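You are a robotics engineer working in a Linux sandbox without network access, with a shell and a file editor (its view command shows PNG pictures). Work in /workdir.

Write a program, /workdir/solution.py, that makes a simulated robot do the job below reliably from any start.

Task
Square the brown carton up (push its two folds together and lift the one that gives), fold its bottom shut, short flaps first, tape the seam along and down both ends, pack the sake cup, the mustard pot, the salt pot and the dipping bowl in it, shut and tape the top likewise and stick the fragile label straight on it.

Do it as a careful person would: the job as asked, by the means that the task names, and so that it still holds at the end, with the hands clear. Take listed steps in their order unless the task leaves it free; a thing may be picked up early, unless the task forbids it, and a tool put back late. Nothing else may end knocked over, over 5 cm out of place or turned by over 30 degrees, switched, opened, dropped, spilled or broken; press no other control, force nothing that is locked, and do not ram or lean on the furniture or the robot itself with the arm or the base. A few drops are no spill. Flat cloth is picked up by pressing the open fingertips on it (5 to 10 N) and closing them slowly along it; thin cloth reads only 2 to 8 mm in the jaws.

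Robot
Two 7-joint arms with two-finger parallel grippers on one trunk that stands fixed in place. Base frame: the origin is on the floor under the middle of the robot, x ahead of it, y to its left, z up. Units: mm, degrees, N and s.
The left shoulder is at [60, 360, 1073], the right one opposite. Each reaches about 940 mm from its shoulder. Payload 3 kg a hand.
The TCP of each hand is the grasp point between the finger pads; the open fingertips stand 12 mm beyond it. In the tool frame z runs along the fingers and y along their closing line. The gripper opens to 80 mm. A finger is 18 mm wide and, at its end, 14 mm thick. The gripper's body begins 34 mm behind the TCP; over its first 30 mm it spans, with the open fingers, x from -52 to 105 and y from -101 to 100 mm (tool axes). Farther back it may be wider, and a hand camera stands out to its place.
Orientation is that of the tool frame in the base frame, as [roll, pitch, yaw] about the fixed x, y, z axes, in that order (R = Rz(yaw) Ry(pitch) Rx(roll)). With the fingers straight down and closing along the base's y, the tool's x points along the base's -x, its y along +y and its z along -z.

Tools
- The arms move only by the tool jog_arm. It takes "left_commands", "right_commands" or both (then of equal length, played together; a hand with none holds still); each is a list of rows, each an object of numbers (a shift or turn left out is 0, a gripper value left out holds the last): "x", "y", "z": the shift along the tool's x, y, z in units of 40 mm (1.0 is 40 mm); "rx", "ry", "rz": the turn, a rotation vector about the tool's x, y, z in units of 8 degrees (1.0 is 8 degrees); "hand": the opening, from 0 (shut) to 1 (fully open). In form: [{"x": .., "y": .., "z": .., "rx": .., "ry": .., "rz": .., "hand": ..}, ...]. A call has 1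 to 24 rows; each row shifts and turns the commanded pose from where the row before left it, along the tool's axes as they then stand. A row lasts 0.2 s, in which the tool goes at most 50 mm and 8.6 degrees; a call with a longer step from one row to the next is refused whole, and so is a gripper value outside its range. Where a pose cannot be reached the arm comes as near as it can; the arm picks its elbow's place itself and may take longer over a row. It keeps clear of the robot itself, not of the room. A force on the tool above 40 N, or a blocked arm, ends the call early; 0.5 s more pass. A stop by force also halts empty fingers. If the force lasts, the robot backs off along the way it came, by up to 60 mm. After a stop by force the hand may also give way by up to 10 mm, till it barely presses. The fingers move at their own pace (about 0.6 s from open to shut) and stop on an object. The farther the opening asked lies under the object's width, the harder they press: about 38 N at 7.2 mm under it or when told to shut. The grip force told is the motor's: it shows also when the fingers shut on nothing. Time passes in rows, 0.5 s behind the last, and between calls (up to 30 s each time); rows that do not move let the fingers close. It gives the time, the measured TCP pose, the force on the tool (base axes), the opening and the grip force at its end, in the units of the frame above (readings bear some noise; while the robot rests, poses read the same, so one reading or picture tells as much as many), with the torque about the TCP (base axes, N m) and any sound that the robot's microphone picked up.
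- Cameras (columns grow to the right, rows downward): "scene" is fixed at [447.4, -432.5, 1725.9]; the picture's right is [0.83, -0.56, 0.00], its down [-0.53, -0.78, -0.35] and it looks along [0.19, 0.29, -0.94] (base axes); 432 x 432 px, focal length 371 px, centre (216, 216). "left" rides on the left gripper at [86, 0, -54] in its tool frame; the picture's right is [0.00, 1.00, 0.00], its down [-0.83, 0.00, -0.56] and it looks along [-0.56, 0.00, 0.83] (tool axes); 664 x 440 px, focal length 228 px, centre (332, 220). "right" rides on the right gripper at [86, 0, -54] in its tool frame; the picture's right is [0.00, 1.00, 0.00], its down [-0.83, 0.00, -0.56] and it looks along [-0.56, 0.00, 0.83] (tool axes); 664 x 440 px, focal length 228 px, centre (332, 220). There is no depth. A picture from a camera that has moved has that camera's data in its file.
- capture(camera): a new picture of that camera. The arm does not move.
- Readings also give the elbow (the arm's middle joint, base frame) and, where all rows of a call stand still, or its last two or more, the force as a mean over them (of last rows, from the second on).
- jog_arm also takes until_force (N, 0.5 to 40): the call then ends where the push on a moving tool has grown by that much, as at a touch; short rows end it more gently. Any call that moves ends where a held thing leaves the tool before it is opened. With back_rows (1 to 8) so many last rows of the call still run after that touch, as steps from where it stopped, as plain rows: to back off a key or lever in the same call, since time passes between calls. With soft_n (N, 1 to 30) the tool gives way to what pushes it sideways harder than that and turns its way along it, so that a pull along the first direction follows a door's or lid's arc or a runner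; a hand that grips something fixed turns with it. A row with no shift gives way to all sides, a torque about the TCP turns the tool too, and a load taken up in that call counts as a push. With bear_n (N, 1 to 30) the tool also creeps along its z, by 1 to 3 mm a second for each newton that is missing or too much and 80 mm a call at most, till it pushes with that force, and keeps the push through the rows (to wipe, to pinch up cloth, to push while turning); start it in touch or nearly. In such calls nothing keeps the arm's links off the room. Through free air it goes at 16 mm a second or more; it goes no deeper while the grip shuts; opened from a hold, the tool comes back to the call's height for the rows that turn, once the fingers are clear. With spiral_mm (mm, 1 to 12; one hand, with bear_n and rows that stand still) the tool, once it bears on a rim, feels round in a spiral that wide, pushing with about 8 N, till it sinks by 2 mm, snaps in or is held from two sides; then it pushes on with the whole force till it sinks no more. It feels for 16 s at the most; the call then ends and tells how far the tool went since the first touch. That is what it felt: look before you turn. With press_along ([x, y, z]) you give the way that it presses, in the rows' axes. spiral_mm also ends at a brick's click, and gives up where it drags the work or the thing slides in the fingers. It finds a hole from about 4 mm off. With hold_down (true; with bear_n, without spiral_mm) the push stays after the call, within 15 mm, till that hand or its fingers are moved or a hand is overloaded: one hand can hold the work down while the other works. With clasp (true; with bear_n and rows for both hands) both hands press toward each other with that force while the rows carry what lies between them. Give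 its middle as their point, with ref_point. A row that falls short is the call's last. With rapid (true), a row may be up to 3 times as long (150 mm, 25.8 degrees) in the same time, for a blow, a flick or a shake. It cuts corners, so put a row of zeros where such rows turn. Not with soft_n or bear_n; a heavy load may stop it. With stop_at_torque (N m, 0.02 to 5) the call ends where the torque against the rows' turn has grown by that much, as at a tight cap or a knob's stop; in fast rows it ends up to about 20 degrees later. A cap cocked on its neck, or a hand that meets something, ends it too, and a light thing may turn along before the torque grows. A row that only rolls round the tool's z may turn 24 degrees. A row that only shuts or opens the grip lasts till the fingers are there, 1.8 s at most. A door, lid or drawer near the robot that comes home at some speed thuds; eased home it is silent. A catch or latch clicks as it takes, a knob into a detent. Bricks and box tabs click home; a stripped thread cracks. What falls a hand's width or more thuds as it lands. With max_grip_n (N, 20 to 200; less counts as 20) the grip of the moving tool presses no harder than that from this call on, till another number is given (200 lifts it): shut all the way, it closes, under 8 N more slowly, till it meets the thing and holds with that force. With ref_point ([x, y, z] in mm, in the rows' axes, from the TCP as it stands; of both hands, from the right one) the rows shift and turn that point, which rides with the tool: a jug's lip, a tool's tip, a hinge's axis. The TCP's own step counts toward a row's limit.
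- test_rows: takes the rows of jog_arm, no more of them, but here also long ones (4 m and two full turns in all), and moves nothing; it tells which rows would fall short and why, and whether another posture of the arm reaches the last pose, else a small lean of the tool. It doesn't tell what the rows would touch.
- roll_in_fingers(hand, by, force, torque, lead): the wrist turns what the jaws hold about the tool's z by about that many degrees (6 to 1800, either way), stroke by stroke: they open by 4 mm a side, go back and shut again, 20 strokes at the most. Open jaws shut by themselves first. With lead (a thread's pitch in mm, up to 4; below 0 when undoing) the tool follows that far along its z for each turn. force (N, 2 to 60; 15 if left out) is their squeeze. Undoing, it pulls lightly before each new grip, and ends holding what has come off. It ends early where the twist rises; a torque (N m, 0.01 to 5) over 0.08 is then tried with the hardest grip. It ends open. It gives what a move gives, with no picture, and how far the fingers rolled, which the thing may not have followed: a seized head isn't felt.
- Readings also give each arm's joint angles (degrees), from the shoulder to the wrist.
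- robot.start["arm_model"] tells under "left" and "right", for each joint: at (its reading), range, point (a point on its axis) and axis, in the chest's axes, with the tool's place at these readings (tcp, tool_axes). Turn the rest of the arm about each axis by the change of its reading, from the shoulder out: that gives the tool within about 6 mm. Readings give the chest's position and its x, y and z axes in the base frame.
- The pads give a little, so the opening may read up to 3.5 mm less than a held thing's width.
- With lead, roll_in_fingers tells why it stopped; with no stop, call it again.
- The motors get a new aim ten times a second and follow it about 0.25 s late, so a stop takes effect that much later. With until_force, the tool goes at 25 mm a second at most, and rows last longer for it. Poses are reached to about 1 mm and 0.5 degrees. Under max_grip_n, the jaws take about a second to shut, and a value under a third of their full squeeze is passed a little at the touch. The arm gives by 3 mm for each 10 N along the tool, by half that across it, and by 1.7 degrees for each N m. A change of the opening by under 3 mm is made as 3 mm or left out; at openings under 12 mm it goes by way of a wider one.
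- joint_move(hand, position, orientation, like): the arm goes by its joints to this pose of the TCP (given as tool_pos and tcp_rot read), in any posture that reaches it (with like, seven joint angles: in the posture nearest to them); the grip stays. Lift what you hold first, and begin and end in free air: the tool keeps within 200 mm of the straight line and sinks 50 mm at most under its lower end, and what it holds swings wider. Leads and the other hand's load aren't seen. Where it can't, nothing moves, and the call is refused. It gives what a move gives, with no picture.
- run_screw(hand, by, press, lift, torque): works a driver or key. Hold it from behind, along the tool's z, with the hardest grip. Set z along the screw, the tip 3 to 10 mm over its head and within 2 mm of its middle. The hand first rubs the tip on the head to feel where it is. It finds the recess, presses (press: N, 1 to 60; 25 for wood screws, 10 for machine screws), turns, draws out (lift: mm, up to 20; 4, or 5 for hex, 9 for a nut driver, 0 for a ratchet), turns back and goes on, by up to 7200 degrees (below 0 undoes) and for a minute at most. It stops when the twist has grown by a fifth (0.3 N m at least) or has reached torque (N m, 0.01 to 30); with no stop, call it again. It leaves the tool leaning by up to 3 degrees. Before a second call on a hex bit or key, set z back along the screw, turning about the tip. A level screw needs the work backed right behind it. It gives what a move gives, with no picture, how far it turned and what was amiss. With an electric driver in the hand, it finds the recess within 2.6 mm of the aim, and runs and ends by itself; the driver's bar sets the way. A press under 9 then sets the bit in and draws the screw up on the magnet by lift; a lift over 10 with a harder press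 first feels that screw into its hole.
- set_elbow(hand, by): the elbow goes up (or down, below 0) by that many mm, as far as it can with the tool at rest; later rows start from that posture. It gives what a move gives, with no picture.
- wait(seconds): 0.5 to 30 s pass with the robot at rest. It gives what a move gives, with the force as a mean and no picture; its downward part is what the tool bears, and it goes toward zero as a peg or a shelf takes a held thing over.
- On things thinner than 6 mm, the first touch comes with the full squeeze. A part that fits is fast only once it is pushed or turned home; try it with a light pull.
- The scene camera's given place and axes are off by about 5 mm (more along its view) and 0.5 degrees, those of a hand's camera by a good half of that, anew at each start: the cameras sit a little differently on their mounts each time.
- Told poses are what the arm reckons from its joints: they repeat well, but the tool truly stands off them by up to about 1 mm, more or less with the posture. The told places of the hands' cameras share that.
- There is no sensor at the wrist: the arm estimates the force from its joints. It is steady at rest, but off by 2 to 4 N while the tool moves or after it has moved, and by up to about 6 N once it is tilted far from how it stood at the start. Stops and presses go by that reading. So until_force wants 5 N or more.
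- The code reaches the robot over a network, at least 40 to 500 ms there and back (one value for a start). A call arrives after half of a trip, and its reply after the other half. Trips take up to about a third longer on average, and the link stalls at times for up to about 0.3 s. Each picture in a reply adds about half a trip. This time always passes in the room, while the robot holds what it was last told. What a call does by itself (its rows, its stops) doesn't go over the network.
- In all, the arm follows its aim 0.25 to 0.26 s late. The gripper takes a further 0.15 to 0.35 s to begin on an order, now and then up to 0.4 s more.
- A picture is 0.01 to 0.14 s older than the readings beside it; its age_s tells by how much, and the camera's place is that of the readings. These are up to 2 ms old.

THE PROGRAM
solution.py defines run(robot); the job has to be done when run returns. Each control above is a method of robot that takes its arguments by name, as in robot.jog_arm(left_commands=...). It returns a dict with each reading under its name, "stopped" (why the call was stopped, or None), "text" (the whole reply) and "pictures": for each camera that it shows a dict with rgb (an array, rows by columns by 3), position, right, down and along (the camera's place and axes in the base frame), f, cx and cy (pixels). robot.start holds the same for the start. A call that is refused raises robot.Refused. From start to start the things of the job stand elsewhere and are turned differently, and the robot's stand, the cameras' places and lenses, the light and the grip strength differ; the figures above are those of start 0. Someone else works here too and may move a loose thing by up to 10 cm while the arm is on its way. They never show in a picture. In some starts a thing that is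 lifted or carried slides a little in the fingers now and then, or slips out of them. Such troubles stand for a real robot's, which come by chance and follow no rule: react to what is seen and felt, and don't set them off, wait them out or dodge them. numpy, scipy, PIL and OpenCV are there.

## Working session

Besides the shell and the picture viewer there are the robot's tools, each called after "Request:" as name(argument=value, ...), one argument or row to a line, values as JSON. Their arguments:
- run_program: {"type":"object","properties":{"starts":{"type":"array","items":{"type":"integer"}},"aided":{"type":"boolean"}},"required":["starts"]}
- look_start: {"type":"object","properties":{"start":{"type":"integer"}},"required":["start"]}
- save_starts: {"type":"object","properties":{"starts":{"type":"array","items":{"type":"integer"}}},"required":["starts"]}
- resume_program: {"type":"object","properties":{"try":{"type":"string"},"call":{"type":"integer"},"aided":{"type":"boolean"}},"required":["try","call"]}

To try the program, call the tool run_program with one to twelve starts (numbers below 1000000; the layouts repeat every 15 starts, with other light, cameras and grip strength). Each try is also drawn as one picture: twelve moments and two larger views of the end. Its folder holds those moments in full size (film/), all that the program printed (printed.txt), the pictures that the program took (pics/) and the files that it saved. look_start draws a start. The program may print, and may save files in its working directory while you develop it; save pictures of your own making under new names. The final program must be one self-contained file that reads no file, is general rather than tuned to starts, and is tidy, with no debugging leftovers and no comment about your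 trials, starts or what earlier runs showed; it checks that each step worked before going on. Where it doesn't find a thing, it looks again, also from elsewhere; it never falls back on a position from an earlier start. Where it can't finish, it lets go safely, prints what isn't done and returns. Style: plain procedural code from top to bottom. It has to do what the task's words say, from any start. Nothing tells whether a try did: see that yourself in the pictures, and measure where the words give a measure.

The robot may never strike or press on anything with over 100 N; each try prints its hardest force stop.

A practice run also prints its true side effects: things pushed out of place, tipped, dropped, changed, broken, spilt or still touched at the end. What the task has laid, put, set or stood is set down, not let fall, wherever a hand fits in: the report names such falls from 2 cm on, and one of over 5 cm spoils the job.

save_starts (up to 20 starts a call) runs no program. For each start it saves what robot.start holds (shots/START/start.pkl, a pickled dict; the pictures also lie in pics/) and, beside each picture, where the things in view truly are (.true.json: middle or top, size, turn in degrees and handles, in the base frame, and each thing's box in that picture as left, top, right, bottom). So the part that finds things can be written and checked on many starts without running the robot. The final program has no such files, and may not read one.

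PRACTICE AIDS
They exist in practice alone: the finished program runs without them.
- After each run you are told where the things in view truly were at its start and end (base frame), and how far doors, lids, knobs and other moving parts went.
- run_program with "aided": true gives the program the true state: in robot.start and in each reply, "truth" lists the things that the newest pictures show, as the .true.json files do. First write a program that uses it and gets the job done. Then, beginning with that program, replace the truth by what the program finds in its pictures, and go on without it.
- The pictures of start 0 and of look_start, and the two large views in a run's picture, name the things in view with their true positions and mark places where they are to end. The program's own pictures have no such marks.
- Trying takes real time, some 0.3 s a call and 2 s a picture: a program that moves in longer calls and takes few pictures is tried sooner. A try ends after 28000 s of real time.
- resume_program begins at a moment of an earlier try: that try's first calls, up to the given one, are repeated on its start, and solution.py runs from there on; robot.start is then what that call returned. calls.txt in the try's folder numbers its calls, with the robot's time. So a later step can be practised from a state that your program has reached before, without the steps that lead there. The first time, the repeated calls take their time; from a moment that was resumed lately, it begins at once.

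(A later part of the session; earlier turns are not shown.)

Request:
run_program(
  starts=[31,33,35,37,42,44,57,43,34,36],
  aided=true,
)

```text
start 31: the program ran to its end; ended at 1079 s after 402 calls; force stops 0; side effects: none; picture: runs/080_start31/film.png
truly, at the start (base frame, mm): brown carton middle [714.0, -143.0, 742.0], turned -80.0 degrees; sake cup middle [595.0, 59.0, 760.0], turned -89.0 degrees; brown carton inside top [670.0, -151.0, 818.0], turned -80.0 degrees; mustard pot middle [776.0, 181.0, 761.0], turned 35.0 degrees; salt pot middle [687.0, 32.0, 759.0], turned -87.0 degrees; dipping bowl middle [888.0, -37.0, 757.0], turned 157.0 degrees; fragile label middle [903.0, 106.0, 815.0], turned -105.0 degrees; brown carton back bottom flap middle [653.0, -307.0, 751.0], turned to 0.0 degrees (shut 90.0, open 0.0); brown carton front bottom flap middle [626.0, -159.0, 742.0], turned to 0.0 degrees (shut 90.0, open 0.0); brown carton left bottom flap middle [625.0, -129.0, 748.0], turned to 0.0 degrees (shut 90.0, open 0.0); brown carton back wall middle [740.0, -291.0, 751.0], turned to 178.0 degrees (shut 90.0, open 0.0); brown carton left wall middle [708.0, -114.0, 748.0], turned to 2.0 degrees (shut 90.0, open 0.0); brown carton back top flap middle [828.0, -275.0, 751.0], turned to 0.0 degrees (shut 90.0, open 0.0); label feeder middle [928.0, 100.0, 777.0], turned -105.0 degrees; brown carton front top flap middle [801.0, -127.0, 742.0], turned to 0.0 degrees (shut 90.0, open 0.0); brown carton left top flap middle [792.0, -98.0, 748.0], turned to 0.0 degrees (shut 90.0, open 0.0)
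truly, at the end (base frame, mm): brown carton middle [653.0, -250.0, 792.0], turned 160.0 degrees; fragile label middle [690.0, -142.0, 845.0], turned -109.0 degrees; red tape gun middle [856.0, -584.0, 769.0], turned -13.0 degrees; brown carton right top flap middle [612.0, -153.0, 839.0], turned to 89.9 degrees (shut 90.0, open 0.0); brown carton back top flap middle [686.0, -140.0, 843.0], turned to 90.2 degrees (shut 90.0, open 0.0); brown carton right wall middle [575.0, -141.0, 792.0], turned to 87.7 degrees (shut 90.0, open 0.0); brown carton front top flap middle [666.0, -214.0, 843.0], turned to 90.2 degrees (shut 90.0, open 0.0); brown carton back wall middle [699.0, -104.0, 792.0], turned to 92.3 degrees (shut 90.0, open 0.0); brown carton left top flap middle [740.0, -201.0, 839.0], turned to 89.9 degrees (shut 90.0, open 0.0); brown carton left wall middle [776.0, -213.0, 792.0], turned to 87.7 degrees (shut 90.0, open 0.0); brown carton front bottom flap middle [666.0, -214.0, 742.0], turned to 90.0 degrees (shut 90.0, open 0.0); scrap crock middle [1170.0, -600.0, 824.0], turned -90.0 degrees; carton leaflet middle [1043.0, -242.0, 873.0], turned -92.0 degrees
truly, parts that move: brown carton back bottom flap turns from 90 (shut) to 0 (open) degrees: 0 at the start, -0.5 to 90.3 on the way, 90 at the end; brown carton front bottom flap turns from 90 (shut) to 0 (open) degrees: 0 at the start, -0.3 to 90.3 on the way, 90 at the end; brown carton left bottom flap turns from 90 (shut) to 0 (open) degrees: 0 at the start, 0 to 146.5 on the way, 89.7 at the end; brown carton back wall turns from 90 (shut) to 0 (open) degrees: 178 at the start, 45.9 to 178 on the way, 92.3 at the end; brown carton left wall turns from 90 (shut) to 0 (open) degrees: 2 at the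 start, 2 to 134.1 on the way, 87.7 at the end; brown carton back top flap turns from 90 (shut) to 0 (open) degrees: 0 at the start, -88.2 to 90.3 on the way, 90.2 at the end; brown carton front top flap turns from 90 (shut) to 0 (open) degrees: 0 at the start, -88.7 to 90.5 on the way, 90.2 at the end; brown carton left top flap turns from 90 (shut) to 0 (open) degrees: 0 at the start, -58.3 to 126 on the way, 89.9 at the end
OK to return_gun 402

start 33: the program ran to its end; ended at 1093 s after 409 calls; force stops 0; side effects: none; picture: runs/080_start33/film.png
truly, at the start (base frame, mm): brown carton middle [712.0, -45.0, 742.0], turned -81.0 degrees; sake cup middle [661.0, 130.0, 760.0], turned 135.0 degrees; brown carton inside top [668.0, -52.0, 818.0], turned -81.0 degrees; mustard pot middle [667.0, 344.0, 761.0], turned -2.0 degrees; salt pot middle [657.0, 258.0, 759.0], turned -162.0 degrees; dipping bowl middle [762.0, 151.0, 757.0], turned 83.0 degrees; fragile label middle [864.0, 264.0, 815.0], turned -66.0 degrees; brown carton back bottom flap middle [648.0, -207.0, 751.0], turned to 0.0 degrees (shut 90.0, open 0.0); brown carton back wall middle [736.0, -193.0, 751.0], turned to 178.0 degrees (shut 90.0, open 0.0); brown carton front bottom flap middle [624.0, -59.0, 742.0], turned to 0.0 degrees (shut 90.0, open 0.0); brown carton left bottom flap middle [623.0, -29.0, 748.0], turned to 0.0 degrees (shut 90.0, open 0.0); brown carton left wall middle [707.0, -15.0, 748.0], turned to 2.0 degrees (shut 90.0, open 0.0); brown carton back top flap middle [824.0, -179.0, 751.0], turned to 0.0 degrees (shut 90.0, open 0.0); brown carton front top flap middle [800.0, -31.0, 742.0], turned to 0.0 degrees (shut 90.0, open 0.0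); brown carton left top flap middle [791.0, -2.0, 748.0], turned to 0.0 degrees (shut 90.0, open 0.0); red tape gun middle [738.0, -480.0, 769.0], turned 14.0 degrees
truly, at the end (base frame, mm): brown carton middle [655.0, -250.0, 792.0], turned 161.0 degrees; fragile label middle [689.0, -143.0, 845.0], turned -110.0 degrees; red tape gun middle [739.0, -457.0, 769.0], turned 14.0 degrees; brown carton front top flap middle [668.0, -214.0, 843.0], turned to 90.2 degrees (shut 90.0, open 0.0); brown carton right top flap middle [615.0, -153.0, 839.0], turned to 89.9 degrees (shut 90.0, open 0.0); brown carton back top flap middle [690.0, -140.0, 843.0], turned to 90.2 degrees (shut 90.0, open 0.0); brown carton left top flap middle [744.0, -200.0, 839.0], turned to 89.9 degrees (shut 90.0, open 0.0); brown carton right wall middle [578.0, -141.0, 792.0], turned to 88.6 degrees (shut 90.0, open 0.0); brown carton left wall middle [780.0, -212.0, 792.0], turned to 88.6 degrees (shut 90.0, open 0.0); brown carton back wall middle [703.0, -103.0, 792.0], turned to 91.4 degrees (shut 90.0, open 0.0)
truly, parts that move: brown carton back bottom flap turns from 90 (shut) to 0 (open) degrees: 0 at the start, -1.3 to 90.3 on the way, 90 at the end; brown carton back wall turns from 90 (shut) to 0 (open) degrees: 178 at the start, 45.4 to 178 on the way, 91.4 at the end; brown carton front bottom flap turns from 90 (shut) to 0 (open) degrees: 0 at the start, -0.1 to 90.3 on the way, 90 at the end; brown carton left bottom flap turns from 90 (shut) to 0 (open) degrees: 0 at the start, 0 to 146.7 on the way, 89.7 at the end; brown carton left wall turns from 90 (shut) to 0 (open) degrees: 2 at the start, 2 to 134.6 on the way, 88.6 at the end; brown carton back top flap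 turns from 90 (shut) to 0 (open) degrees: 0 at the start, -87.5 to 90.3 on the way, 90.2 at the end; brown carton front top flap turns from 90 (shut) to 0 (open) degrees: 0 at the start, -89.1 to 90.3 on the way, 90.2 at the end; brown carton left top flap turns from 90 (shut) to 0 (open) degrees: 0 at the start, -58.7 to 125.8 on the way, 89.9 at the end
OK to return_gun 409

start 35: the program ran to its end; ended at 1046 s after 412 calls; force stops 0; side effects: none; picture: runs/080_start35/film.png
truly, at the start (base frame, mm): brown carton middle [692.0, -90.0, 742.0], turned -97.0 degrees; sake cup middle [624.0, 100.0, 760.0], turned -112.0 degrees; brown carton inside top [648.0, -84.0, 818.0], turned -97.0 degrees; mustard pot middle [709.0, 166.0, 761.0], turned 99.0 degrees; salt pot middle [779.0, 75.0, 759.0], turned -42.0 degrees; dipping bowl middle [614.0, 308.0, 757.0], turned 28.0 degrees; fragile label middle [894.0, 219.0, 815.0], turned -106.0 degrees; brown carton back bottom flap middle [586.0, -228.0, 751.0], turned to 0.0 degrees (shut 90.0, open 0.0); brown carton back wall middle [674.0, -239.0, 751.0], turned to 178.0 degrees (shut 90.0, open 0.0); brown carton back top flap middle [763.0, -249.0, 751.0], turned to 0.0 degrees (shut 90.0, open 0.0); brown carton front bottom flap middle [604.0, -79.0, 742.0], turned to 0.0 degrees (shut 90.0, open 0.0); brown carton left bottom flap middle [611.0, -50.0, 748.0], turned to 0.0 degrees (shut 90.0, open 0.0); brown carton left wall middle [696.0, -60.0, 748.0], turned to 2.0 degrees (shut 90.0, open 0.0); brown carton front top flap middle [780.0, -100.0, 742.0], turned to 0.0 degrees (shut 90.0, open 0.0); brown carton left top flap middle [780.0, -70.0, 748.0], turned to 0.0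 degrees (shut 90.0, open 0.0); label feeder middle [919.0, 212.0, 777.0], turned -106.0 degrees
truly, at the end (base frame, mm): brown carton middle [651.0, -248.0, 792.0], turned 160.0 degrees; fragile label middle [691.0, -142.0, 845.0], turned -111.0 degrees; red tape gun middle [771.0, -445.0, 769.0], turned 19.0 degrees; brown carton front top flap middle [665.0, -213.0, 843.0], turned to 90.2 degrees (shut 90.0, open 0.0); brown carton right top flap middle [611.0, -150.0, 839.0], turned to 89.9 degrees (shut 90.0, open 0.0); brown carton left top flap middle [739.0, -201.0, 839.0], turned to 89.9 degrees (shut 90.0, open 0.0); brown carton back top flap middle [686.0, -138.0, 843.0], turned to 90.2 degrees (shut 90.0, open 0.0); brown carton left wall middle [775.0, -212.0, 792.0], turned to 87.6 degrees (shut 90.0, open 0.0); brown carton right wall middle [575.0, -138.0, 792.0], turned to 87.6 degrees (shut 90.0, open 0.0); brown carton back wall middle [699.0, -102.0, 792.0], turned to 92.4 degrees (shut 90.0, open 0.0)
truly, parts that move: brown carton back bottom flap turns from 90 (shut) to 0 (open) degrees: 0 at the start, -1.7 to 90.3 on the way, 90 at the end; brown carton back wall turns from 90 (shut) to 0 (open) degrees: 178 at the start, 45.5 to 178 on the way, 92.4 at the end; brown carton back top flap turns from 90 (shut) to 0 (open) degrees: 0 at the start, -86.8 to 90.3 on the way, 90.2 at the end; brown carton front bottom flap turns from 90 (shut) to 0 (open) degrees: 0 at the start, 0 to 90.4 on the way, 90 at the end; brown carton left bottom flap turns from 90 (shut) to 0 (open) degrees: 0 at the start, 0 to 143.8 on the way, 89.7 at the end; brown carton left wall turns from 90 (shut) to 0 (open) degrees: 2 at the start, 2 to 134.5 on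 the way, 87.6 at the end; brown carton front top flap turns from 90 (shut) to 0 (open) degrees: 0 at the start, -88.1 to 90.5 on the way, 90.2 at the end; brown carton left top flap turns from 90 (shut) to 0 (open) degrees: 0 at the start, -59.5 to 125.6 on the way, 89.9 at the end
OK to return_gun 412

start 37: the program ran to its end; ended at 637 s after 257 calls; force stops 0; side effects: none; picture: runs/080_start37/film.png
truly, at the start (base frame, mm): brown carton middle [704.0, -294.0, 742.0], turned -67.0 degrees; sake cup middle [678.0, -4.0, 760.0], turned 106.0 degrees; brown carton inside top [663.0, -311.0, 818.0], turned -67.0 degrees; mustard pot middle [596.0, 170.0, 761.0], turned -150.0 degrees; salt pot middle [910.0, -175.0, 759.0], turned -180.0 degrees; dipping bowl middle [777.0, 128.0, 757.0], turned -15.0 degrees; fragile label middle [865.0, 55.0, 815.0], turned -95.0 degrees; brown carton left bottom flap middle [614.0, -299.0, 748.0], turned to 0.0 degrees (shut 90.0, open 0.0); brown carton front bottom flap middle [622.0, -329.0, 742.0], turned to 0.0 degrees (shut 90.0, open 0.0); brown carton left wall middle [692.0, -267.0, 748.0], turned to 2.0 degrees (shut 90.0, open 0.0); brown carton back bottom flap middle [680.0, -467.0, 751.0], turned to 0.0 degrees (shut 90.0, open 0.0); brown carton back wall middle [762.0, -433.0, 751.0], turned to 178.0 degrees (shut 90.0, open 0.0); brown carton left top flap middle [771.0, -234.0, 748.0], turned to 0.0 degrees (shut 90.0, open 0.0); brown carton front top flap middle [786.0, -260.0, 742.0], turned to 0.0 degrees (shut 90.0, open 0.0); brown carton back top flap middle [843.0, -398.0, 751.0], turned to 0.0 degrees (shut 90.0, open 0.0); label feeder middle [891.0, 53.0,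 777.0], turned -95.0 degrees
truly, at the end (base frame, mm): brown carton middle [704.0, -294.0, 742.0], turned -67.0 degrees; sake cup middle [715.0, 25.0, 760.0], turned 3.0 degrees; brown carton inside top [663.0, -311.0, 818.0], turned -67.0 degrees; mustard pot middle [596.0, 182.0, 761.0], turned -155.0 degrees; salt pot middle [598.0, 25.0, 759.0], turned 165.0 degrees; dipping bowl middle [643.0, 123.0, 757.0], turned 0.0 degrees; fragile label middle [865.0, 55.0, 815.0], turned -95.0 degrees; label feeder middle [891.0, 53.0, 777.0], turned -95.0 degrees; brown carton left wall middle [692.0, -267.0, 748.0], turned to 2.0 degrees (shut 90.0, open 0.0); brown carton left top flap middle [771.0, -234.0, 748.0], turned to 0.0 degrees (shut 90.0, open 0.0); brown carton left bottom flap middle [614.0, -299.0, 748.0], turned to 0.0 degrees (shut 90.0, open 0.0); brown carton front top flap middle [786.0, -260.0, 742.0], turned to 0.0 degrees (shut 90.0, open 0.0); brown carton front bottom flap middle [622.0, -329.0, 742.0], turned to 0.0 degrees (shut 90.0, open 0.0)
truly, parts that move: brown carton left bottom flap turns from 90 (shut) to 0 (open) degrees: 0 at the start, 0 to 0 on the way, 0 at the end; brown carton front bottom flap turns from 90 (shut) to 0 (open) degrees: 0 at the start, 0 to 0 on the way, 0 at the end; brown carton left wall turns from 90 (shut) to 0 (open) degrees: 2 at the start, 2 to 2 on the way, 2 at the end; brown carton back bottom flap turns from 90 (shut) to 0 (open) degrees: 0 at the start, 0 to 0 on the way, 0 at the end; brown carton back wall turns from 90 (shut) to 0 (open) degrees: 178 at the start, 178 to 178 on the way, 178 at the end; brown carton left top flap turns from 90 (shut) to 0 (open) degrees: 0 at the start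, 0 to 0 on the way, 0 at the end; brown carton front top flap turns from 90 (shut) to 0 (open) degrees: 0 at the start, 0 to 0 on the way, 0 at the end; brown carton back top flap turns from 90 (shut) to 0 (open) degrees: 0 at the start, 0 to 0 on the way, 0 at the end
FAILED in make_room 254 RuntimeError("the pots could not be moved out of the carton's way")

start 42: the program ran to its end; ended at 1113 s after 428 calls; force stops 0; side effects: none; picture: runs/080_start42/film.png
truly, at the start (base frame, mm): brown carton middle [736.0, -35.0, 742.0], turned -82.0 degrees; sake cup middle [728.0, 129.0, 760.0], turned 131.0 degrees; brown carton inside top [692.0, -41.0, 818.0], turned -82.0 degrees; mustard pot middle [748.0, 405.0, 761.0], turned -166.0 degrees; salt pot middle [661.0, 399.0, 759.0], turned -73.0 degrees; dipping bowl middle [656.0, 264.0, 757.0], turned 8.0 degrees; fragile label middle [873.0, 322.0, 815.0], turned -120.0 degrees; brown carton back bottom flap middle [668.0, -196.0, 751.0], turned to 0.0 degrees (shut 90.0, open 0.0); brown carton front bottom flap middle [648.0, -47.0, 742.0], turned to 0.0 degrees (shut 90.0, open 0.0); brown carton left bottom flap middle [648.0, -17.0, 748.0], turned to 0.0 degrees (shut 90.0, open 0.0); brown carton back wall middle [756.0, -184.0, 751.0], turned to 178.0 degrees (shut 90.0, open 0.0); brown carton left wall middle [732.0, -5.0, 748.0], turned to 2.0 degrees (shut 90.0, open 0.0); label feeder middle [895.0, 309.0, 777.0], turned -120.0 degrees; brown carton back top flap middle [844.0, -172.0, 751.0], turned to 0.0 degrees (shut 90.0, open 0.0)
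truly, at the end (base frame, mm): brown carton middle [652.0, -253.0, 792.0], turned 159.0 degrees; fragile label middle [684.0, -145.0, 845.0], turned -111.0 degrees; red tape gun middle [785.0, -420.0, 769.0], turned -10.0 degrees; brown carton front top flap middle [666.0, -218.0, 843.0], turned to 90.2 degrees (shut 90.0, open 0.0); brown carton left top flap middle [741.0, -206.0, 839.0], turned to 89.9 degrees (shut 90.0, open 0.0); brown carton left wall middle [777.0, -218.0, 792.0], turned to 87.5 degrees (shut 90.0, open 0.0); brown carton right top flap middle [613.0, -154.0, 839.0], turned to 89.9 degrees (shut 90.0, open 0.0); brown carton back top flap middle [688.0, -143.0, 843.0], turned to 90.2 degrees (shut 90.0, open 0.0); brown carton right wall middle [577.0, -142.0, 792.0], turned to 87.5 degrees (shut 90.0, open 0.0); brown carton back wall middle [702.0, -108.0, 792.0], turned to 92.5 degrees (shut 90.0, open 0.0)
truly, parts that move: brown carton back bottom flap turns from 90 (shut) to 0 (open) degrees: 0 at the start, -1.5 to 90.3 on the way, 90 at the end; brown carton front bottom flap turns from 90 (shut) to 0 (open) degrees: 0 at the start, -0.2 to 90.3 on the way, 90 at the end; brown carton left bottom flap turns from 90 (shut) to 0 (open) degrees: 0 at the start, 0 to 146.3 on the way, 89.7 at the end; brown carton back wall turns from 90 (shut) to 0 (open) degrees: 178 at the start, 45.8 to 178 on the way, 92.5 at the end; brown carton left wall turns from 90 (shut) to 0 (open) degrees: 2 at the start, 2 to 134.2 on the way, 87.5 at the end; brown carton back top flap turns from 90 (shut) to 0 (open) degrees: 0 at the start, -87.8 to 90.3 on the way, 90.2 at the end; brown carton left top flap turns from 90 (shut) to 0 (open) degrees: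 0 at the start, -60 to 124.3 on the way, 89.9 at the end; brown carton front top flap turns from 90 (shut) to 0 (open) degrees: 0 at the start, -88.8 to 90.5 on the way, 90.2 at the end
OK to return_gun 428

start 44: the program ran to its end; ended at 1229 s after 437 calls; force stops 0; side effects: none; picture: runs/080_start44/film.png
truly, at the start (base frame, mm): brown carton middle [762.0, -235.0, 742.0], turned -84.0 degrees; sake cup middle [676.0, -17.0, 760.0], turned 65.0 degrees; brown carton inside top [718.0, -240.0, 818.0], turned -84.0 degrees; mustard pot middle [789.0, -9.0, 761.0], turned 163.0 degrees; salt pot middle [754.0, 163.0, 759.0], turned -166.0 degrees; dipping bowl middle [722.0, 70.0, 757.0], turned 177.0 degrees; fragile label middle [892.0, 91.0, 815.0], turned -109.0 degrees; brown carton back bottom flap middle [691.0, -394.0, 751.0], turned to 0.0 degrees (shut 90.0, open 0.0); brown carton front bottom flap middle [674.0, -245.0, 742.0], turned to 0.0 degrees (shut 90.0, open 0.0); brown carton right bottom flap middle [698.0, -424.0, 744.0], turned to -0.0 degrees (shut 90.0, open 0.0); brown carton left bottom flap middle [674.0, -215.0, 748.0], turned to 0.0 degrees (shut 90.0, open 0.0); brown carton back wall middle [779.0, -384.0, 751.0], turned to 178.0 degrees (shut 90.0, open 0.0); brown carton right wall middle [782.0, -414.0, 744.0], turned to 2.0 degrees (shut 90.0, open 0.0); brown carton left wall middle [759.0, -205.0, 748.0], turned to 2.0 degrees (shut 90.0, open 0.0)
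truly, at the end (base frame, mm): brown carton middle [651.0, -251.0, 792.0], turned 159.0 degrees; fragile label middle [681.0, -141.0, 845.0], turned -110.0 degrees; red tape gun middle [926.0, -602.0, 769.0], turned -16.0 degrees; brown carton right top flap middle [611.0, -153.0, 839.0], turned to 89.9 degrees (shut 90.0, open 0.0); brown carton back top flap middle [687.0, -141.0, 843.0], turned to 90.2 degrees (shut 90.0, open 0.0); brown carton right wall middle [575.0, -141.0, 792.0], turned to 88.3 degrees (shut 90.0, open 0.0); brown carton front top flap middle [664.0, -215.0, 843.0], turned to 90.2 degrees (shut 90.0, open 0.0); brown carton back wall middle [700.0, -106.0, 792.0], turned to 91.7 degrees (shut 90.0, open 0.0); brown carton left top flap middle [739.0, -203.0, 839.0], turned to 89.9 degrees (shut 90.0, open 0.0); brown carton left wall middle [776.0, -216.0, 792.0], turned to 88.3 degrees (shut 90.0, open 0.0); carton leaflet middle [1057.0, -265.0, 873.0], turned -90.0 degrees
truly, parts that move: brown carton back bottom flap turns from 90 (shut) to 0 (open) degrees: 0 at the start, -0.6 to 90.3 on the way, 90 at the end; brown carton front bottom flap turns from 90 (shut) to 0 (open) degrees: 0 at the start, -0.1 to 90.3 on the way, 90 at the end; brown carton right bottom flap turns from 90 (shut) to 0 (open) degrees: -0 at the start, -0 to 146 on the way, 89.7 at the end; brown carton left bottom flap turns from 90 (shut) to 0 (open) degrees: 0 at the start, 0 to 143.2 on the way, 89.7 at the end; brown carton back wall turns from 90 (shut) to 0 (open) degrees: 178 at the start, 45.6 to 178 on the way, 91.7 at the end; brown carton right wall turns from 90 (shut) to 0 (open) degrees: 2 at the start, 2 to 134.4 on the way, 88.3 at the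 end; brown carton left wall turns from 90 (shut) to 0 (open) degrees: 2 at the start, 2 to 134.4 on the way, 88.3 at the end; brown carton back top flap turns from 90 (shut) to 0 (open) degrees: 0 at the start, -88.3 to 90.3 on the way, 90.2 at the end
OK to return_gun 437

start 57: the program ran to its end; ended at 1316 s after 479 calls; force stops 0; side effects: none; picture: runs/080_start57/film.png
truly, at the start (base frame, mm): brown carton middle [736.0, -35.0, 742.0], turned -82.0 degrees; sake cup middle [728.0, 129.0, 760.0], turned 131.0 degrees; brown carton inside top [692.0, -41.0, 818.0], turned -82.0 degrees; mustard pot middle [748.0, 405.0, 761.0], turned -166.0 degrees; salt pot middle [661.0, 399.0, 759.0], turned -73.0 degrees; dipping bowl middle [656.0, 264.0, 757.0], turned 8.0 degrees; fragile label middle [873.0, 322.0, 815.0], turned -120.0 degrees; brown carton back bottom flap middle [668.0, -196.0, 751.0], turned to 0.0 degrees (shut 90.0, open 0.0); brown carton back wall middle [756.0, -184.0, 751.0], turned to 178.0 degrees (shut 90.0, open 0.0); brown carton front bottom flap middle [648.0, -47.0, 742.0], turned to 0.0 degrees (shut 90.0, open 0.0); brown carton left bottom flap middle [648.0, -17.0, 748.0], turned to 0.0 degrees (shut 90.0, open 0.0); brown carton back top flap middle [844.0, -172.0, 751.0], turned to 0.0 degrees (shut 90.0, open 0.0); brown carton left wall middle [732.0, -5.0, 748.0], turned to 2.0 degrees (shut 90.0, open 0.0); label feeder middle [895.0, 309.0, 777.0], turned -120.0 degrees; red tape gun middle [784.0, -420.0, 769.0], turned -10.0 degrees; brown carton front top flap middle [824.0, -23.0, 742.0], turned to 0.0 degrees (shut 90.0, open 0.0)
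truly, at the end (base frame, mm): brown carton middle [615.0, -216.0, 792.0], turned 99.0 degrees; sake cup middle [671.0, 152.0, 765.0], turned 114.0 degrees; brown carton inside top [692.0, -204.0, 750.0], turned 99.0 degrees; mustard pot middle [641.0, -144.0, 769.0], turned -167.0 degrees; salt pot middle [706.0, -207.0, 764.0], turned -118.0 degrees; dipping bowl middle [663.0, -283.0, 765.0], turned 172.0 degrees; fragile label middle [875.0, 322.0, 815.0], turned -120.0 degrees; brown carton right top flap middle [669.0, -82.0, 875.0], turned to -28.3 degrees (shut 90.0, open 0.0); brown carton right wall middle [674.0, -99.0, 795.0], turned to 90.3 degrees (shut 90.0, open 0.0); brown carton back top flap middle [790.0, -190.0, 876.0], turned to -41.8 degrees (shut 90.0, open 0.0); brown carton right bottom flap middle [681.0, -137.0, 748.0], turned to 89.6 degrees (shut 90.0, open 0.0); brown carton front top flap middle [584.0, -221.0, 867.0], turned to -48.9 degrees (shut 90.0, open 0.0); brown carton left top flap middle [708.0, -329.0, 875.0], turned to -28.7 degrees (shut 90.0, open 0.0); brown carton back wall middle [767.0, -193.0, 797.0], turned to 89.7 degrees (shut 90.0, open 0.0); brown carton back bottom flap middle [730.0, -199.0, 744.0], turned to 88.6 degrees (shut 90.0, open 0.0); label feeder middle [895.0, 309.0, 777.0], turned -120.0 degrees
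truly, parts that move: brown carton back bottom flap turns from 90 (shut) to 0 (open) degrees: 0 at the start, -0.8 to 90.3 on the way, 88.6 at the end; brown carton back wall turns from 90 (shut) to 0 (open) degrees: 178 at the start, 45.6 to 178 on the way, 89.7 at the end; brown carton front bottom flap turns from 90 (shut) to 0 (open) degrees: 0 at the start, -0.3 to 90.3 on the way, 88.4 at the end; brown carton left bottom flap turns from 90 (shut) to 0 (open) degrees: 0 at the start, 0 to 145.6 on the way, 89.6 at the end; brown carton back top flap turns from 90 (shut) to 0 (open) degrees: 0 at the start, -85.3 to 1.4 on the way, -41.8 at the end; brown carton left wall turns from 90 (shut) to 0 (open) degrees: 2 at the start, 2 to 134.4 on the way, 90.3 at the end; brown carton front top flap turns from 90 (shut) to 0 (open) degrees: 0 at the start, -95.4 to 1.2 on the way, -48.9 at the end; brown carton left top flap turns from 90 (shut) to 0 (open) degrees: 0 at the start, -61 to 0 on the way, -28.7 at the end
FAILED in pack_pots 476 RuntimeError("the sake cup doesn't stand anywhere in sight")

start 43: the program ran to its end; ended at 1059 s after 404 calls; force stops 1, the hardest at 40 N; side effects: none; picture: runs/080_start43/film.png
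truly, at the start (base frame, mm): brown carton middle [731.0, -73.0, 742.0], turned -93.0 degrees; sake cup middle [625.0, 235.0, 760.0], turned 134.0 degrees; brown carton inside top [686.0, -71.0, 818.0], turned -93.0 degrees; mustard pot middle [718.0, 243.0, 761.0], turned -49.0 degrees; salt pot middle [894.0, 91.0, 759.0], turned -24.0 degrees; dipping bowl middle [649.0, 121.0, 757.0], turned 172.0 degrees; fragile label middle [862.0, 282.0, 815.0], turned -81.0 degrees; brown carton back bottom flap middle [634.0, -218.0, 751.0], turned to 0.0 degrees (shut 90.0, open 0.0); brown carton back wall middle [723.0, -223.0, 751.0], turned to 178.0 degrees (shut 90.0, open 0.0); brown carton front bottom flap middle [642.0, -68.0, 742.0], turned to 0.0 degrees (shut 90.0, open 0.0); brown carton back top flap middle [811.0, -228.0, 751.0], turned to 0.0 degrees (shut 90.0, open 0.0); brown carton left bottom flap middle [648.0, -39.0, 748.0], turned to 0.0 degrees (shut 90.0, open 0.0); brown carton left wall middle [733.0, -43.0, 748.0], turned to 2.0 degrees (shut 90.0, open 0.0); brown carton front top flap middle [820.0, -78.0, 742.0], turned to 0.0 degrees (shut 90.0, open 0.0); brown carton left top flap middle [817.0, -48.0, 748.0], turned to 0.0 degrees (shut 90.0, open 0.0); red tape gun middle [821.0, -478.0, 769.0], turned 1.0 degrees
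truly, at the end (base frame, mm): brown carton middle [653.0, -250.0, 792.0], turned 160.0 degrees; fragile label middle [684.0, -142.0, 845.0], turned -111.0 degrees; red tape gun middle [818.0, -466.0, 769.0], turned 1.0 degrees; brown carton right top flap middle [612.0, -152.0, 839.0], turned to 89.9 degrees (shut 90.0, open 0.0); brown carton back top flap middle [687.0, -140.0, 843.0], turned to 90.2 degrees (shut 90.0, open 0.0); brown carton left top flap middle [740.0, -202.0, 839.0], turned to 89.9 degrees (shut 90.0, open 0.0); brown carton front top flap middle [666.0, -214.0, 843.0], turned to 90.2 degrees (shut 90.0, open 0.0); brown carton left wall middle [777.0, -214.0, 792.0], turned to 87.6 degrees (shut 90.0, open 0.0); brown carton right wall middle [576.0, -140.0, 792.0], turned to 87.6 degrees (shut 90.0, open 0.0); brown carton back wall middle [700.0, -104.0, 792.0], turned to 92.4 degrees (shut 90.0, open 0.0); scrap crock middle [1170.0, -450.0, 824.0], turned -90.0 degrees
truly, parts that move: brown carton back bottom flap turns from 90 (shut) to 0 (open) degrees: 0 at the start, -1.1 to 90.3 on the way, 90 at the end; brown carton back wall turns from 90 (shut) to 0 (open) degrees: 178 at the start, 45.6 to 178 on the way, 92.4 at the end; brown carton front bottom flap turns from 90 (shut) to 0 (open) degrees: 0 at the start, -0.4 to 90.3 on the way, 90 at the end; brown carton back top flap turns from 90 (shut) to 0 (open) degrees: 0 at the start, -87.5 to 90.3 on the way, 90.2 at the end; brown carton left bottom flap turns from 90 (shut) to 0 (open) degrees: 0 at the start, 0 to 145.5 on the way, 89.7 at the end; brown carton left wall turns from 90 (shut) to 0 (open) degrees: 2 at the start, 2 to 134.4 on the way, 87.6 at the end; brown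 carton front top flap turns from 90 (shut) to 0 (open) degrees: 0 at the start, -89 to 90.5 on the way, 90.2 at the end; brown carton left top flap turns from 90 (shut) to 0 (open) degrees: 0 at the start, -60.4 to 126 on the way, 89.9 at the end
OK to return_gun 404

start 34: the program ran to its end; ended at 1140 s after 432 calls; force stops 0; side effects: none; picture: runs/080_start34/film.png
truly, at the start (base frame, mm): brown carton middle [740.0, 25.0, 742.0], turned -90.0 degrees; sake cup middle [583.0, 235.0, 760.0], turned -5.0 degrees; brown carton inside top [695.0, 25.0, 818.0], turned -90.0 degrees; mustard pot middle [771.0, 281.0, 761.0], turned 44.0 degrees; salt pot middle [793.0, 163.0, 759.0], turned -165.0 degrees; dipping bowl middle [798.0, 399.0, 757.0], turned 105.0 degrees; fragile label middle [860.0, 280.0, 815.0], turned -90.0 degrees; brown carton back bottom flap middle [651.0, -125.0, 751.0], turned to 0.0 degrees (shut 90.0, open 0.0); brown carton front bottom flap middle [651.0, 25.0, 742.0], turned to 0.0 degrees (shut 90.0, open 0.0); brown carton left bottom flap middle [655.0, 55.0, 748.0], turned to 0.0 degrees (shut 90.0, open 0.0); brown carton back wall middle [740.0, -125.0, 751.0], turned to 178.0 degrees (shut 90.0, open 0.0); brown carton left wall middle [740.0, 55.0, 748.0], turned to 2.0 degrees (shut 90.0, open 0.0); brown carton back top flap middle [829.0, -125.0, 751.0], turned to 0.0 degrees (shut 90.0, open 0.0); brown carton front top flap middle [829.0, 25.0, 742.0], turned to 0.0 degrees (shut 90.0, open 0.0); brown carton left top flap middle [825.0, 55.0, 748.0], turned to 0.0 degrees (shut 90.0, open 0.0)
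truly, at the end (base frame, mm): brown carton middle [654.0, -252.0, 792.0], turned 160.0 degrees; fragile label middle [688.0, -144.0, 845.0], turned -110.0 degrees; red tape gun middle [776.0, -391.0, 769.0], turned 10.0 degrees; brown carton front top flap middle [667.0, -216.0, 843.0], turned to 90.2 degrees (shut 90.0, open 0.0); brown carton left top flap middle [742.0, -204.0, 839.0], turned to 89.9 degrees (shut 90.0, open 0.0); brown carton left wall middle [778.0, -216.0, 792.0], turned to 87.5 degrees (shut 90.0, open 0.0); brown carton right top flap middle [614.0, -154.0, 839.0], turned to 89.9 degrees (shut 90.0, open 0.0); brown carton back top flap middle [688.0, -142.0, 843.0], turned to 90.2 degrees (shut 90.0, open 0.0); brown carton right wall middle [578.0, -142.0, 792.0], turned to 87.5 degrees (shut 90.0, open 0.0); brown carton back wall middle [702.0, -106.0, 792.0], turned to 92.5 degrees (shut 90.0, open 0.0)
truly, parts that move: brown carton back bottom flap turns from 90 (shut) to 0 (open) degrees: 0 at the start, -0.1 to 90.3 on the way, 90 at the end; brown carton front bottom flap turns from 90 (shut) to 0 (open) degrees: 0 at the start, -0.1 to 90.3 on the way, 90 at the end; brown carton left bottom flap turns from 90 (shut) to 0 (open) degrees: 0 at the start, 0 to 145.5 on the way, 89.7 at the end; brown carton back wall turns from 90 (shut) to 0 (open) degrees: 178 at the start, 45.6 to 178 on the way, 92.5 at the end; brown carton left wall turns from 90 (shut) to 0 (open) degrees: 2 at the start, 2 to 134.4 on the way, 87.5 at the end; brown carton back top flap turns from 90 (shut) to 0 (open) degrees: 0 at the start, -87.4 to 90.3 on the way, 90.2 at the end; brown carton front top flap turns from 90 (shut) to 0 (open) degrees: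 0 at the start, -89.7 to 90.5 on the way, 90.2 at the end; brown carton left top flap turns from 90 (shut) to 0 (open) degrees: 0 at the start, -60.3 to 126.3 on the way, 89.9 at the end
OK to return_gun 432

start 36: the program ran to its end; ended at 1169 s after 428 calls; force stops 0; side effects: none; picture: runs/080_start36/film.png
truly, at the start (base frame, mm): brown carton middle [712.0, -159.0, 742.0], turned -99.0 degrees; sake cup middle [798.0, 165.0, 760.0], turned 172.0 degrees; brown carton inside top [668.0, -152.0, 818.0], turned -99.0 degrees; mustard pot middle [887.0, -34.0, 761.0], turned -3.0 degrees; salt pot middle [788.0, 3.0, 759.0], turned 97.0 degrees; dipping bowl middle [788.0, 239.0, 757.0], turned 85.0 degrees; fragile label middle [897.0, 153.0, 815.0], turned -107.0 degrees; brown carton back bottom flap middle [600.0, -293.0, 751.0], turned to 0.0 degrees (shut 90.0, open 0.0); brown carton front bottom flap middle [624.0, -145.0, 742.0], turned to 0.0 degrees (shut 90.0, open 0.0); brown carton left bottom flap middle [633.0, -116.0, 748.0], turned to 0.0 degrees (shut 90.0, open 0.0); brown carton back wall middle [687.0, -307.0, 751.0], turned to 178.0 degrees (shut 90.0, open 0.0); brown carton left wall middle [716.0, -130.0, 748.0], turned to 2.0 degrees (shut 90.0, open 0.0); brown carton back top flap middle [775.0, -322.0, 751.0], turned to 0.0 degrees (shut 90.0, open 0.0); brown carton left top flap middle [800.0, -143.0, 748.0], turned to 0.0 degrees (shut 90.0, open 0.0); brown carton front top flap middle [799.0, -174.0, 742.0], turned to 0.0 degrees (shut 90.0, open 0.0); label feeder middle [922.0, 145.0, 777.0], turned -107.0 degrees
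truly, at the end (base frame, mm): brown carton middle [650.0, -252.0, 792.0], turned 159.0 degrees; fragile label middle [684.0, -143.0, 845.0], turned -111.0 degrees; red tape gun middle [792.0, -497.0, 769.0], turned -2.0 degrees; brown carton right top flap middle [611.0, -154.0, 839.0], turned to 89.9 degrees (shut 90.0, open 0.0); brown carton back top flap middle [686.0, -142.0, 843.0], turned to 90.2 degrees (shut 90.0, open 0.0); brown carton right wall middle [575.0, -141.0, 792.0], turned to 87.6 degrees (shut 90.0, open 0.0); brown carton front top flap middle [664.0, -217.0, 843.0], turned to 90.2 degrees (shut 90.0, open 0.0); brown carton left top flap middle [739.0, -205.0, 839.0], turned to 89.9 degrees (shut 90.0, open 0.0); brown carton back wall middle [700.0, -107.0, 792.0], turned to 92.4 degrees (shut 90.0, open 0.0); brown carton left wall middle [775.0, -217.0, 792.0], turned to 87.6 degrees (shut 90.0, open 0.0)
truly, parts that move: brown carton back bottom flap turns from 90 (shut) to 0 (open) degrees: 0 at the start, -0.7 to 90.3 on the way, 90 at the end; brown carton front bottom flap turns from 90 (shut) to 0 (open) degrees: 0 at the start, -0.4 to 90.3 on the way, 90 at the end; brown carton left bottom flap turns from 90 (shut) to 0 (open) degrees: 0 at the start, 0 to 147.2 on the way, 89.7 at the end; brown carton back wall turns from 90 (shut) to 0 (open) degrees: 178 at the start, 45.4 to 178 on the way, 92.4 at the end; brown carton left wall turns from 90 (shut) to 0 (open) degrees: 2 at the start, 2 to 134.6 on the way, 87.6 at the end; brown carton back top flap turns from 90 (shut) to 0 (open) degrees: 0 at the start, -88.5 to 90.3 on the way, 90.2 at the end; brown carton left top flap turns from 90 (shut) to 0 (open) degrees: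 0 at the start, -60.1 to 127.1 on the way, 89.9 at the end; brown carton front top flap turns from 90 (shut) to 0 (open) degrees: 0 at the start, -88.6 to 90.5 on the way, 90.2 at the end
OK to return_gun 428
```

```bash
cd /workdir; ls; ls runs | tail -15; wc -l src/*; cat /tmp/mover.out | tail -20
```

```text
__pycache__
dev
pics
runs
shots
solution.py
src
src_067
src_072
start0
v
075_start104
076_start104
077_start104
078_start12
079_start12
080_start31
080_start33
080_start34
080_start35
080_start36
080_start37
080_start42
080_start43
080_start44
080_start57
   43 src/a_head.py
  192 src/b_move.py
   78 src/c_camera.py
   71 src/d_fit.py
  128 src/e_find.py
   57 src/f_survey.py
  345 src/g_pots.py
  252 src/h_box.py
  248 src/i_tape.py
   74 src/j_pack.py
   81 src/k_label.py
   66 src/y_run.py
 1635 total
115 120 hooks 2
4 True dip>(851,397) lab[860. 280.   0.] roll488 sal(793,163)L75/30:25 HOOKldip>(754,371) | dip(754,371)L270/0:5 dip(643,120)R315/30:25* mus(771,281)L0/30:13 mus(643,120)R315/30:25* sal(667,300)L180/0:24 10 
16 False dip>(975,-12) lab[903. 106. -15.] roll289 sal(687,32)R180/0:24 mus(776,181)L45/52s:4 sak(595,59)R180/0:24 sal(703,72)L180/0:24 mus(643,180)R120/45:6 sak(595,96)R180/0:24 sal(751,144)L135/15:12 mus(691,60)R195/0:24 21 !!! the pots could not be moved out of t
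17 True sak>(907,101) lab[887. 215. -18.] roll386 dip(766,90)R360/30:25 sal(733,301)L75/45s:8 mus(576,194)R180/0:24 sal(768,132)L180/0:24 HOOKlsak>(837,101) | dip(660,120)R360/30:25* mus(576,240)R120/30:7* 11 
21 False mus>(956,9) lab[897. 153. -17.] roll337 sal(788,3)R360/15:24 dip(788,239)L275/-14^40:2 sak(798,165)L15/30s:19 dip(772,60)L180/0:24 sal(664,72)R180/0:24 sak(640,192)L240/0:23 dip(748,168)L150/15:23 sal(640,84)R180/0:24 21 !!! the pots could not be moved out of t
47 False sak>(944,95) lab[887. 215. -18.] roll386 dip(766,90)R360/30:25 sal(733,301)L75/45s:8 mus(576,194)R180/0:24 sal(768,132)L180/0:24 dip(660,120)R180/0:24 mus(576,240)L240/0:24 sal(684,240)L105/30:25 dip(624,144)R180/0:24 21 !!! the pots could not be moved out of t
66 False mus>(944,9) lab[897. 153. -17.] roll337 sal(788,3)R360/15:24 dip(788,239)L275/-14^40:2 sak(798,165)L15/30s:19 dip(772,60)L180/0:24 sal(664,72)R180/0:24 sak(640,192)L240/0:23 dip(748,168)L150/15:23 sal(640,84)R180/0:24 21 !!! the pots could not be moved out of t
118 False sal>(953,67) lab[862. 282.   9.] roll438 mus(718,243)L180/0:24 dip(649,121)R180/0:23 sak(625,235)L165/0:24 dip(661,144)R330/15:24 mus(721,288)L45/15:16 sak(625,300)L255/0:20 mus(721,252)L180/0:22 dip(625,192)R360/15:24 21 !!! the pots could not be moved out of t
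```

```bash
cd /workdir; cat src/a_head.py src/b_move.py
```

```text
"""Square up a flat carton, tape its bottom, pack four pots, tape its top and label it.

Units are mm, degrees and N, in the robot's base frame. A pose is (TCP position, tool axes as columns,
opening or None). The carton's own axes are u (along the seam), w (across it) and z (up from the table).
"""
import itertools
import re
from contextlib import suppress

import cv2
import numpy as np
from scipy.optimize import least_squares
from scipy.spatial.transform import Rotation

X, Y, Z = np.eye(3)
HANDS = ("left", "right")
LOWEST_HEADING = {"left": -60, "right": 55}   # each wrist turns through one circle from here
ARM = 717        # from the shoulder to the wrist, at the most
FREE_PACE = 35   # mm a row, in free air only

HALF_LENGTH, HALF_WIDTH, BOARD, FLAP = 105, 75, 3.5, 75
WALL, SKIRT = 98.5, 74     # upside down, the carton stands that much higher on its open top flaps
HEIGHT = WALL + 2 * BOARD
WORK_SPOT = (672, -180)    # both hands reach all round the carton here
ACROSS, ALONG = -90, -20   # the seam's heading for short flaps and packing, and for long flaps and tape

POTS = {   # height, radius of the mouth, how red and how yellow the rim is
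    "dipping bowl": (35, 18, (0.35, 0.11)),
    "salt pot": (39, 17, (0.12, 0.18)),
    "sake cup": (41, 18.5, (-0.12, -0.24)),
    "mustard pot": (43, 13.5, (0.23, 0.55)),
}
HIGHEST_GRIP = {"dipping bowl": 40, "salt pot": 36, "sake cup": 42, "mustard pot": 48}
POT_RADIUS, POT_GRIP = 27.5, 30      # with the TCP that high, the fingertips hold a pot's card sleeve
FEEDER, LABEL_ASIDE = 75, 36        # the label's height on its feeder, and its place beside the seam
ROLL_RADIUS, ROLL_HEIGHT, ROLLS_APART = 59, 75, 1090   # the paper rolls at both ends of the bench
GUN_GRIP, GUN_TILT = -37, -17   # the head-heavy tape gun can't sag from here: its handle lies against the hand
ANY, CARD, CLAY, DARK = (0, 0, 0), (3, 8, 4), (0, 8, 4), (-3, 0, 0)   # contrasts, see outline
WHITE, GREY, RED = (2, -3, -3), (0, -6, -6), (0, 4, -2)

state = {}


# ---------------------------------------------------------------- geometry

def vec(*values):
    return np.array(values, float)


def unit(v):
    return v / np.linalg.norm(v)


def cos(angle):
    return np.cos(np.radians(angle))


def sin(angle):
    return np.sin(np.radians(angle))


def turn(axis, angle):
    return Rotation.from_rotvec(unit(axis) * np.radians(angle)).as_matrix()


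def toward(heading):
    return vec(cos(heading), sin(heading), 0)


def heading_of(v):
    return np.degrees(np.arctan2(v[1], v[0]))


def on_table(place, height=0):
    return vec(place[0], place[1], state["table"] + height)


def local(place, u, w, z):
    """The point (u, w, z) of a thing that stands at place = (x, y, heading)."""
    return on_table(place, z) + toward(place[2]) * u + toward(place[2] + 90) * w


def axes(z, y):
    """Tool axes with the fingers along z and closing along y."""
    x = unit(np.cross(y, z))
    return np.column_stack([x, np.cross(unit(z), x), unit(z)])


def tilted(heading, tilt=0):
    """Tool axes with the camera toward heading and the fingers swung that way by tilt from straight down."""
    return axes(toward(heading) * sin(tilt) - Z * cos(tilt), toward(heading - 90))


def tips_at(point, R, opening=None, edge=0):
    """The pose that has the fingertips (or their edge, at that tool x) at point."""
    return point - R @ vec(edge, 0, 12), R, opening


def eye_at(point, R):
    return point - R @ vec(86, 0, -54), R, 80


def shifted(pose, shift, opening=None):
    return pose[0] + shift, pose[1], pose[2] if opening is None else opening


# ---------------------------------------------------------------- motion

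class Slip(RuntimeError):
    """What the named hand held has left its fingers."""


def call(name, **arguments):
    reply = getattr(state["robot"], name)(**arguments)
    if "left_tool_pos" in reply:
        state["reading"] = reply
    state["heard"] += " ".join(line for line in reply["text"].splitlines() if "heard" in line)
    return reply


def require(condition, problem):
    if not condition:
        raise RuntimeError(problem)


def measured(hand):
    reading = state["reading"]
    R = Rotation.from_euler("xyz", reading[hand + "_tcp_rot"], degrees=True).as_matrix()
    return vec(*reading[hand + "_tool_pos"]), R, None


def aim(hand):
    return state["aim"][hand]


def width(hand):
    return state["reading"][hand + "_width"]


def force(hand):
    return vec(*state["reading"][hand + "_force"])


def shoulder(hand):
    start = state["robot"].start
    return vec(*start["arm_model"][hand]["point"][0]) + start["chest position"]


def swing_and_heading(hand, R):
    """Split tool axes into a swing from straight down (a rotation vector) and the camera's heading."""
    across = np.cross(-Z, R[:, 2])
    swing = across * np.arccos(np.clip(-R[2, 2], -1, 1)) / max(np.linalg.norm(across), 1e-9)
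    heading = heading_of(Rotation.from_rotvec(-swing).apply(R[:, 0]))
    return swing, (heading - LOWEST_HEADING[hand]) % 360 + LOWEST_HEADING[hand]


def between(hand, a, b, part):
    """The pose that part of the way from a to b, turning the way round that the wrist allows."""
    (swing_a, heading_a), (swing_b, heading_b) = swing_and_heading(hand, a[1]), swing_and_heading(hand, b[1])
    swing = Rotation.from_rotvec(swing_a + (swing_b - swing_a) * part).as_matrix()
    return a[0] + (b[0] - a[0]) * part, swing @ tilted(heading_a + (heading_b - heading_a) * part), b[2]


def rows_needed(hand, a, b, mm, deg):
    way = [between(hand, a, b, part)[1] for part in np.linspace(0, 1, 7)]
    angle = 6 * max(np.degrees(Rotation.from_matrix(p.T @ q).magnitude()) for p, q in zip(way, way[1:]))
    return max(1, int(np.ceil(max(np.linalg.norm(b[0] - a[0]) / mm, angle / deg))))


def row(a, b):
    step = [*a[1].T @ (b[0] - a[0]) / 40, *Rotation.from_matrix(a[1].T @ b[1]).as_rotvec(degrees=True) / 8]
    command = dict(zip(("x", "y", "z", "rx", "ry", "rz"), map(float, step)))
    if b[2] is not None:
        command["hand"] = float(np.clip(b[2] / 80, 0, 1))
    return command


def move(left=None, right=None, mm=FREE_PACE, deg=7.5, slack=20, **options):
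    """Take one or both hands through their poses in step, at mm and deg a row. True if a touch ended it.

    Rows are relative, so the robot's aim is reckoned along; readings taken in free air put the reckoning right.
    A few rows may fall short, by up to slack."""
    goals = {hand: way if isinstance(way, list) else [way]
             for hand, way in zip(HANDS, (left, right)) if way is not None}
    path = {hand: [aim(hand)] for hand in goals}
    for index in range(max(map(len, goals.values()))):
        legs = {hand: (path[hand][-1], way[min(index, len(way) - 1)]) for hand, way in goals.items()}
        count = max(rows_needed(hand, *leg, mm, deg) for hand, leg in legs.items())
        for hand, leg in legs.items():
            path[hand] += [between(hand, *leg, (k + 1) / count) for k in range(count)]
    for first in range(0, max(map(len, path.values())) - 1, 24):
        piece = {hand: way[first:first + 25] for hand, way in path.items()}
        commands = {hand + "_commands": [row(a, b) for a, b in zip(way, way[1:])] for hand, way in piece.items()}
        reply = call("jog_arm", **commands, **options)
        stop, short = reply["stopped"], re.search(r"row (\d+): [^;]*; short by ([\d.]+) mm", reply["text"])
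        state["aim"].update({hand: measured(hand) if stop or short else (*way[-1][:2], None) for hand, way in piece.items()})
        if stop and "left the tool" in stop:
            raise Slip(next(hand for hand in piece if hand + " hand" in stop))
        if stop:
            require("until_force" in options and ("as was asked" in stop or "its limit" in stop), stop)
            return True
        if short:   # the call ended at that row
            require(slack > float(short[2]), "a pose is out of reach, " + short[0])
            rest = {hand: way[first + int(short[1]) + 1:] for hand, way in path.items()}
            return any(rest.values()) and move(**rest, mm=mm, deg=deg, slack=slack - 3, **options)
    if mm == FREE_PACE:
        state["aim"].update({hand: measured(hand) for hand in goals})
    return False


def move_one(hand, way, **options):
    return move(**{hand: way}, **options)


def unwind(hand):
    """Rows let the elbow and the wrist drift till joints come to their ends. With the hand in free air, undo that."""
    reading, heading = state["reading"], heading_of(aim(hand)[0] - shoulder(hand))
    angles = reading[hand + "_joint angles"]
    if abs(angles[2]) > 30 or abs(angles[4]) > 90:
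        with suppress(state["robot"].Refused):
            call("joint_move", hand=hand, position=reading[hand + "_tool_pos"], orientation=reading[hand + "_tcp_rot"],
                 like=[float(-heading if hand == "left" else heading), 0, 0, angles[3], 0, 60, angles[6]])
            state["aim"][hand] = measured(hand)


def shut(hand, newtons):
    """Shut the fingers and tell how thick the thing between them is."""
    move_one(hand, shifted(aim(hand), 0, 0), mm=1, max_grip_n=newtons)
    return width(hand)


def let_go(hand, opening):
    move_one(hand, shifted(aim(hand), 0, opening), mm=1)
```

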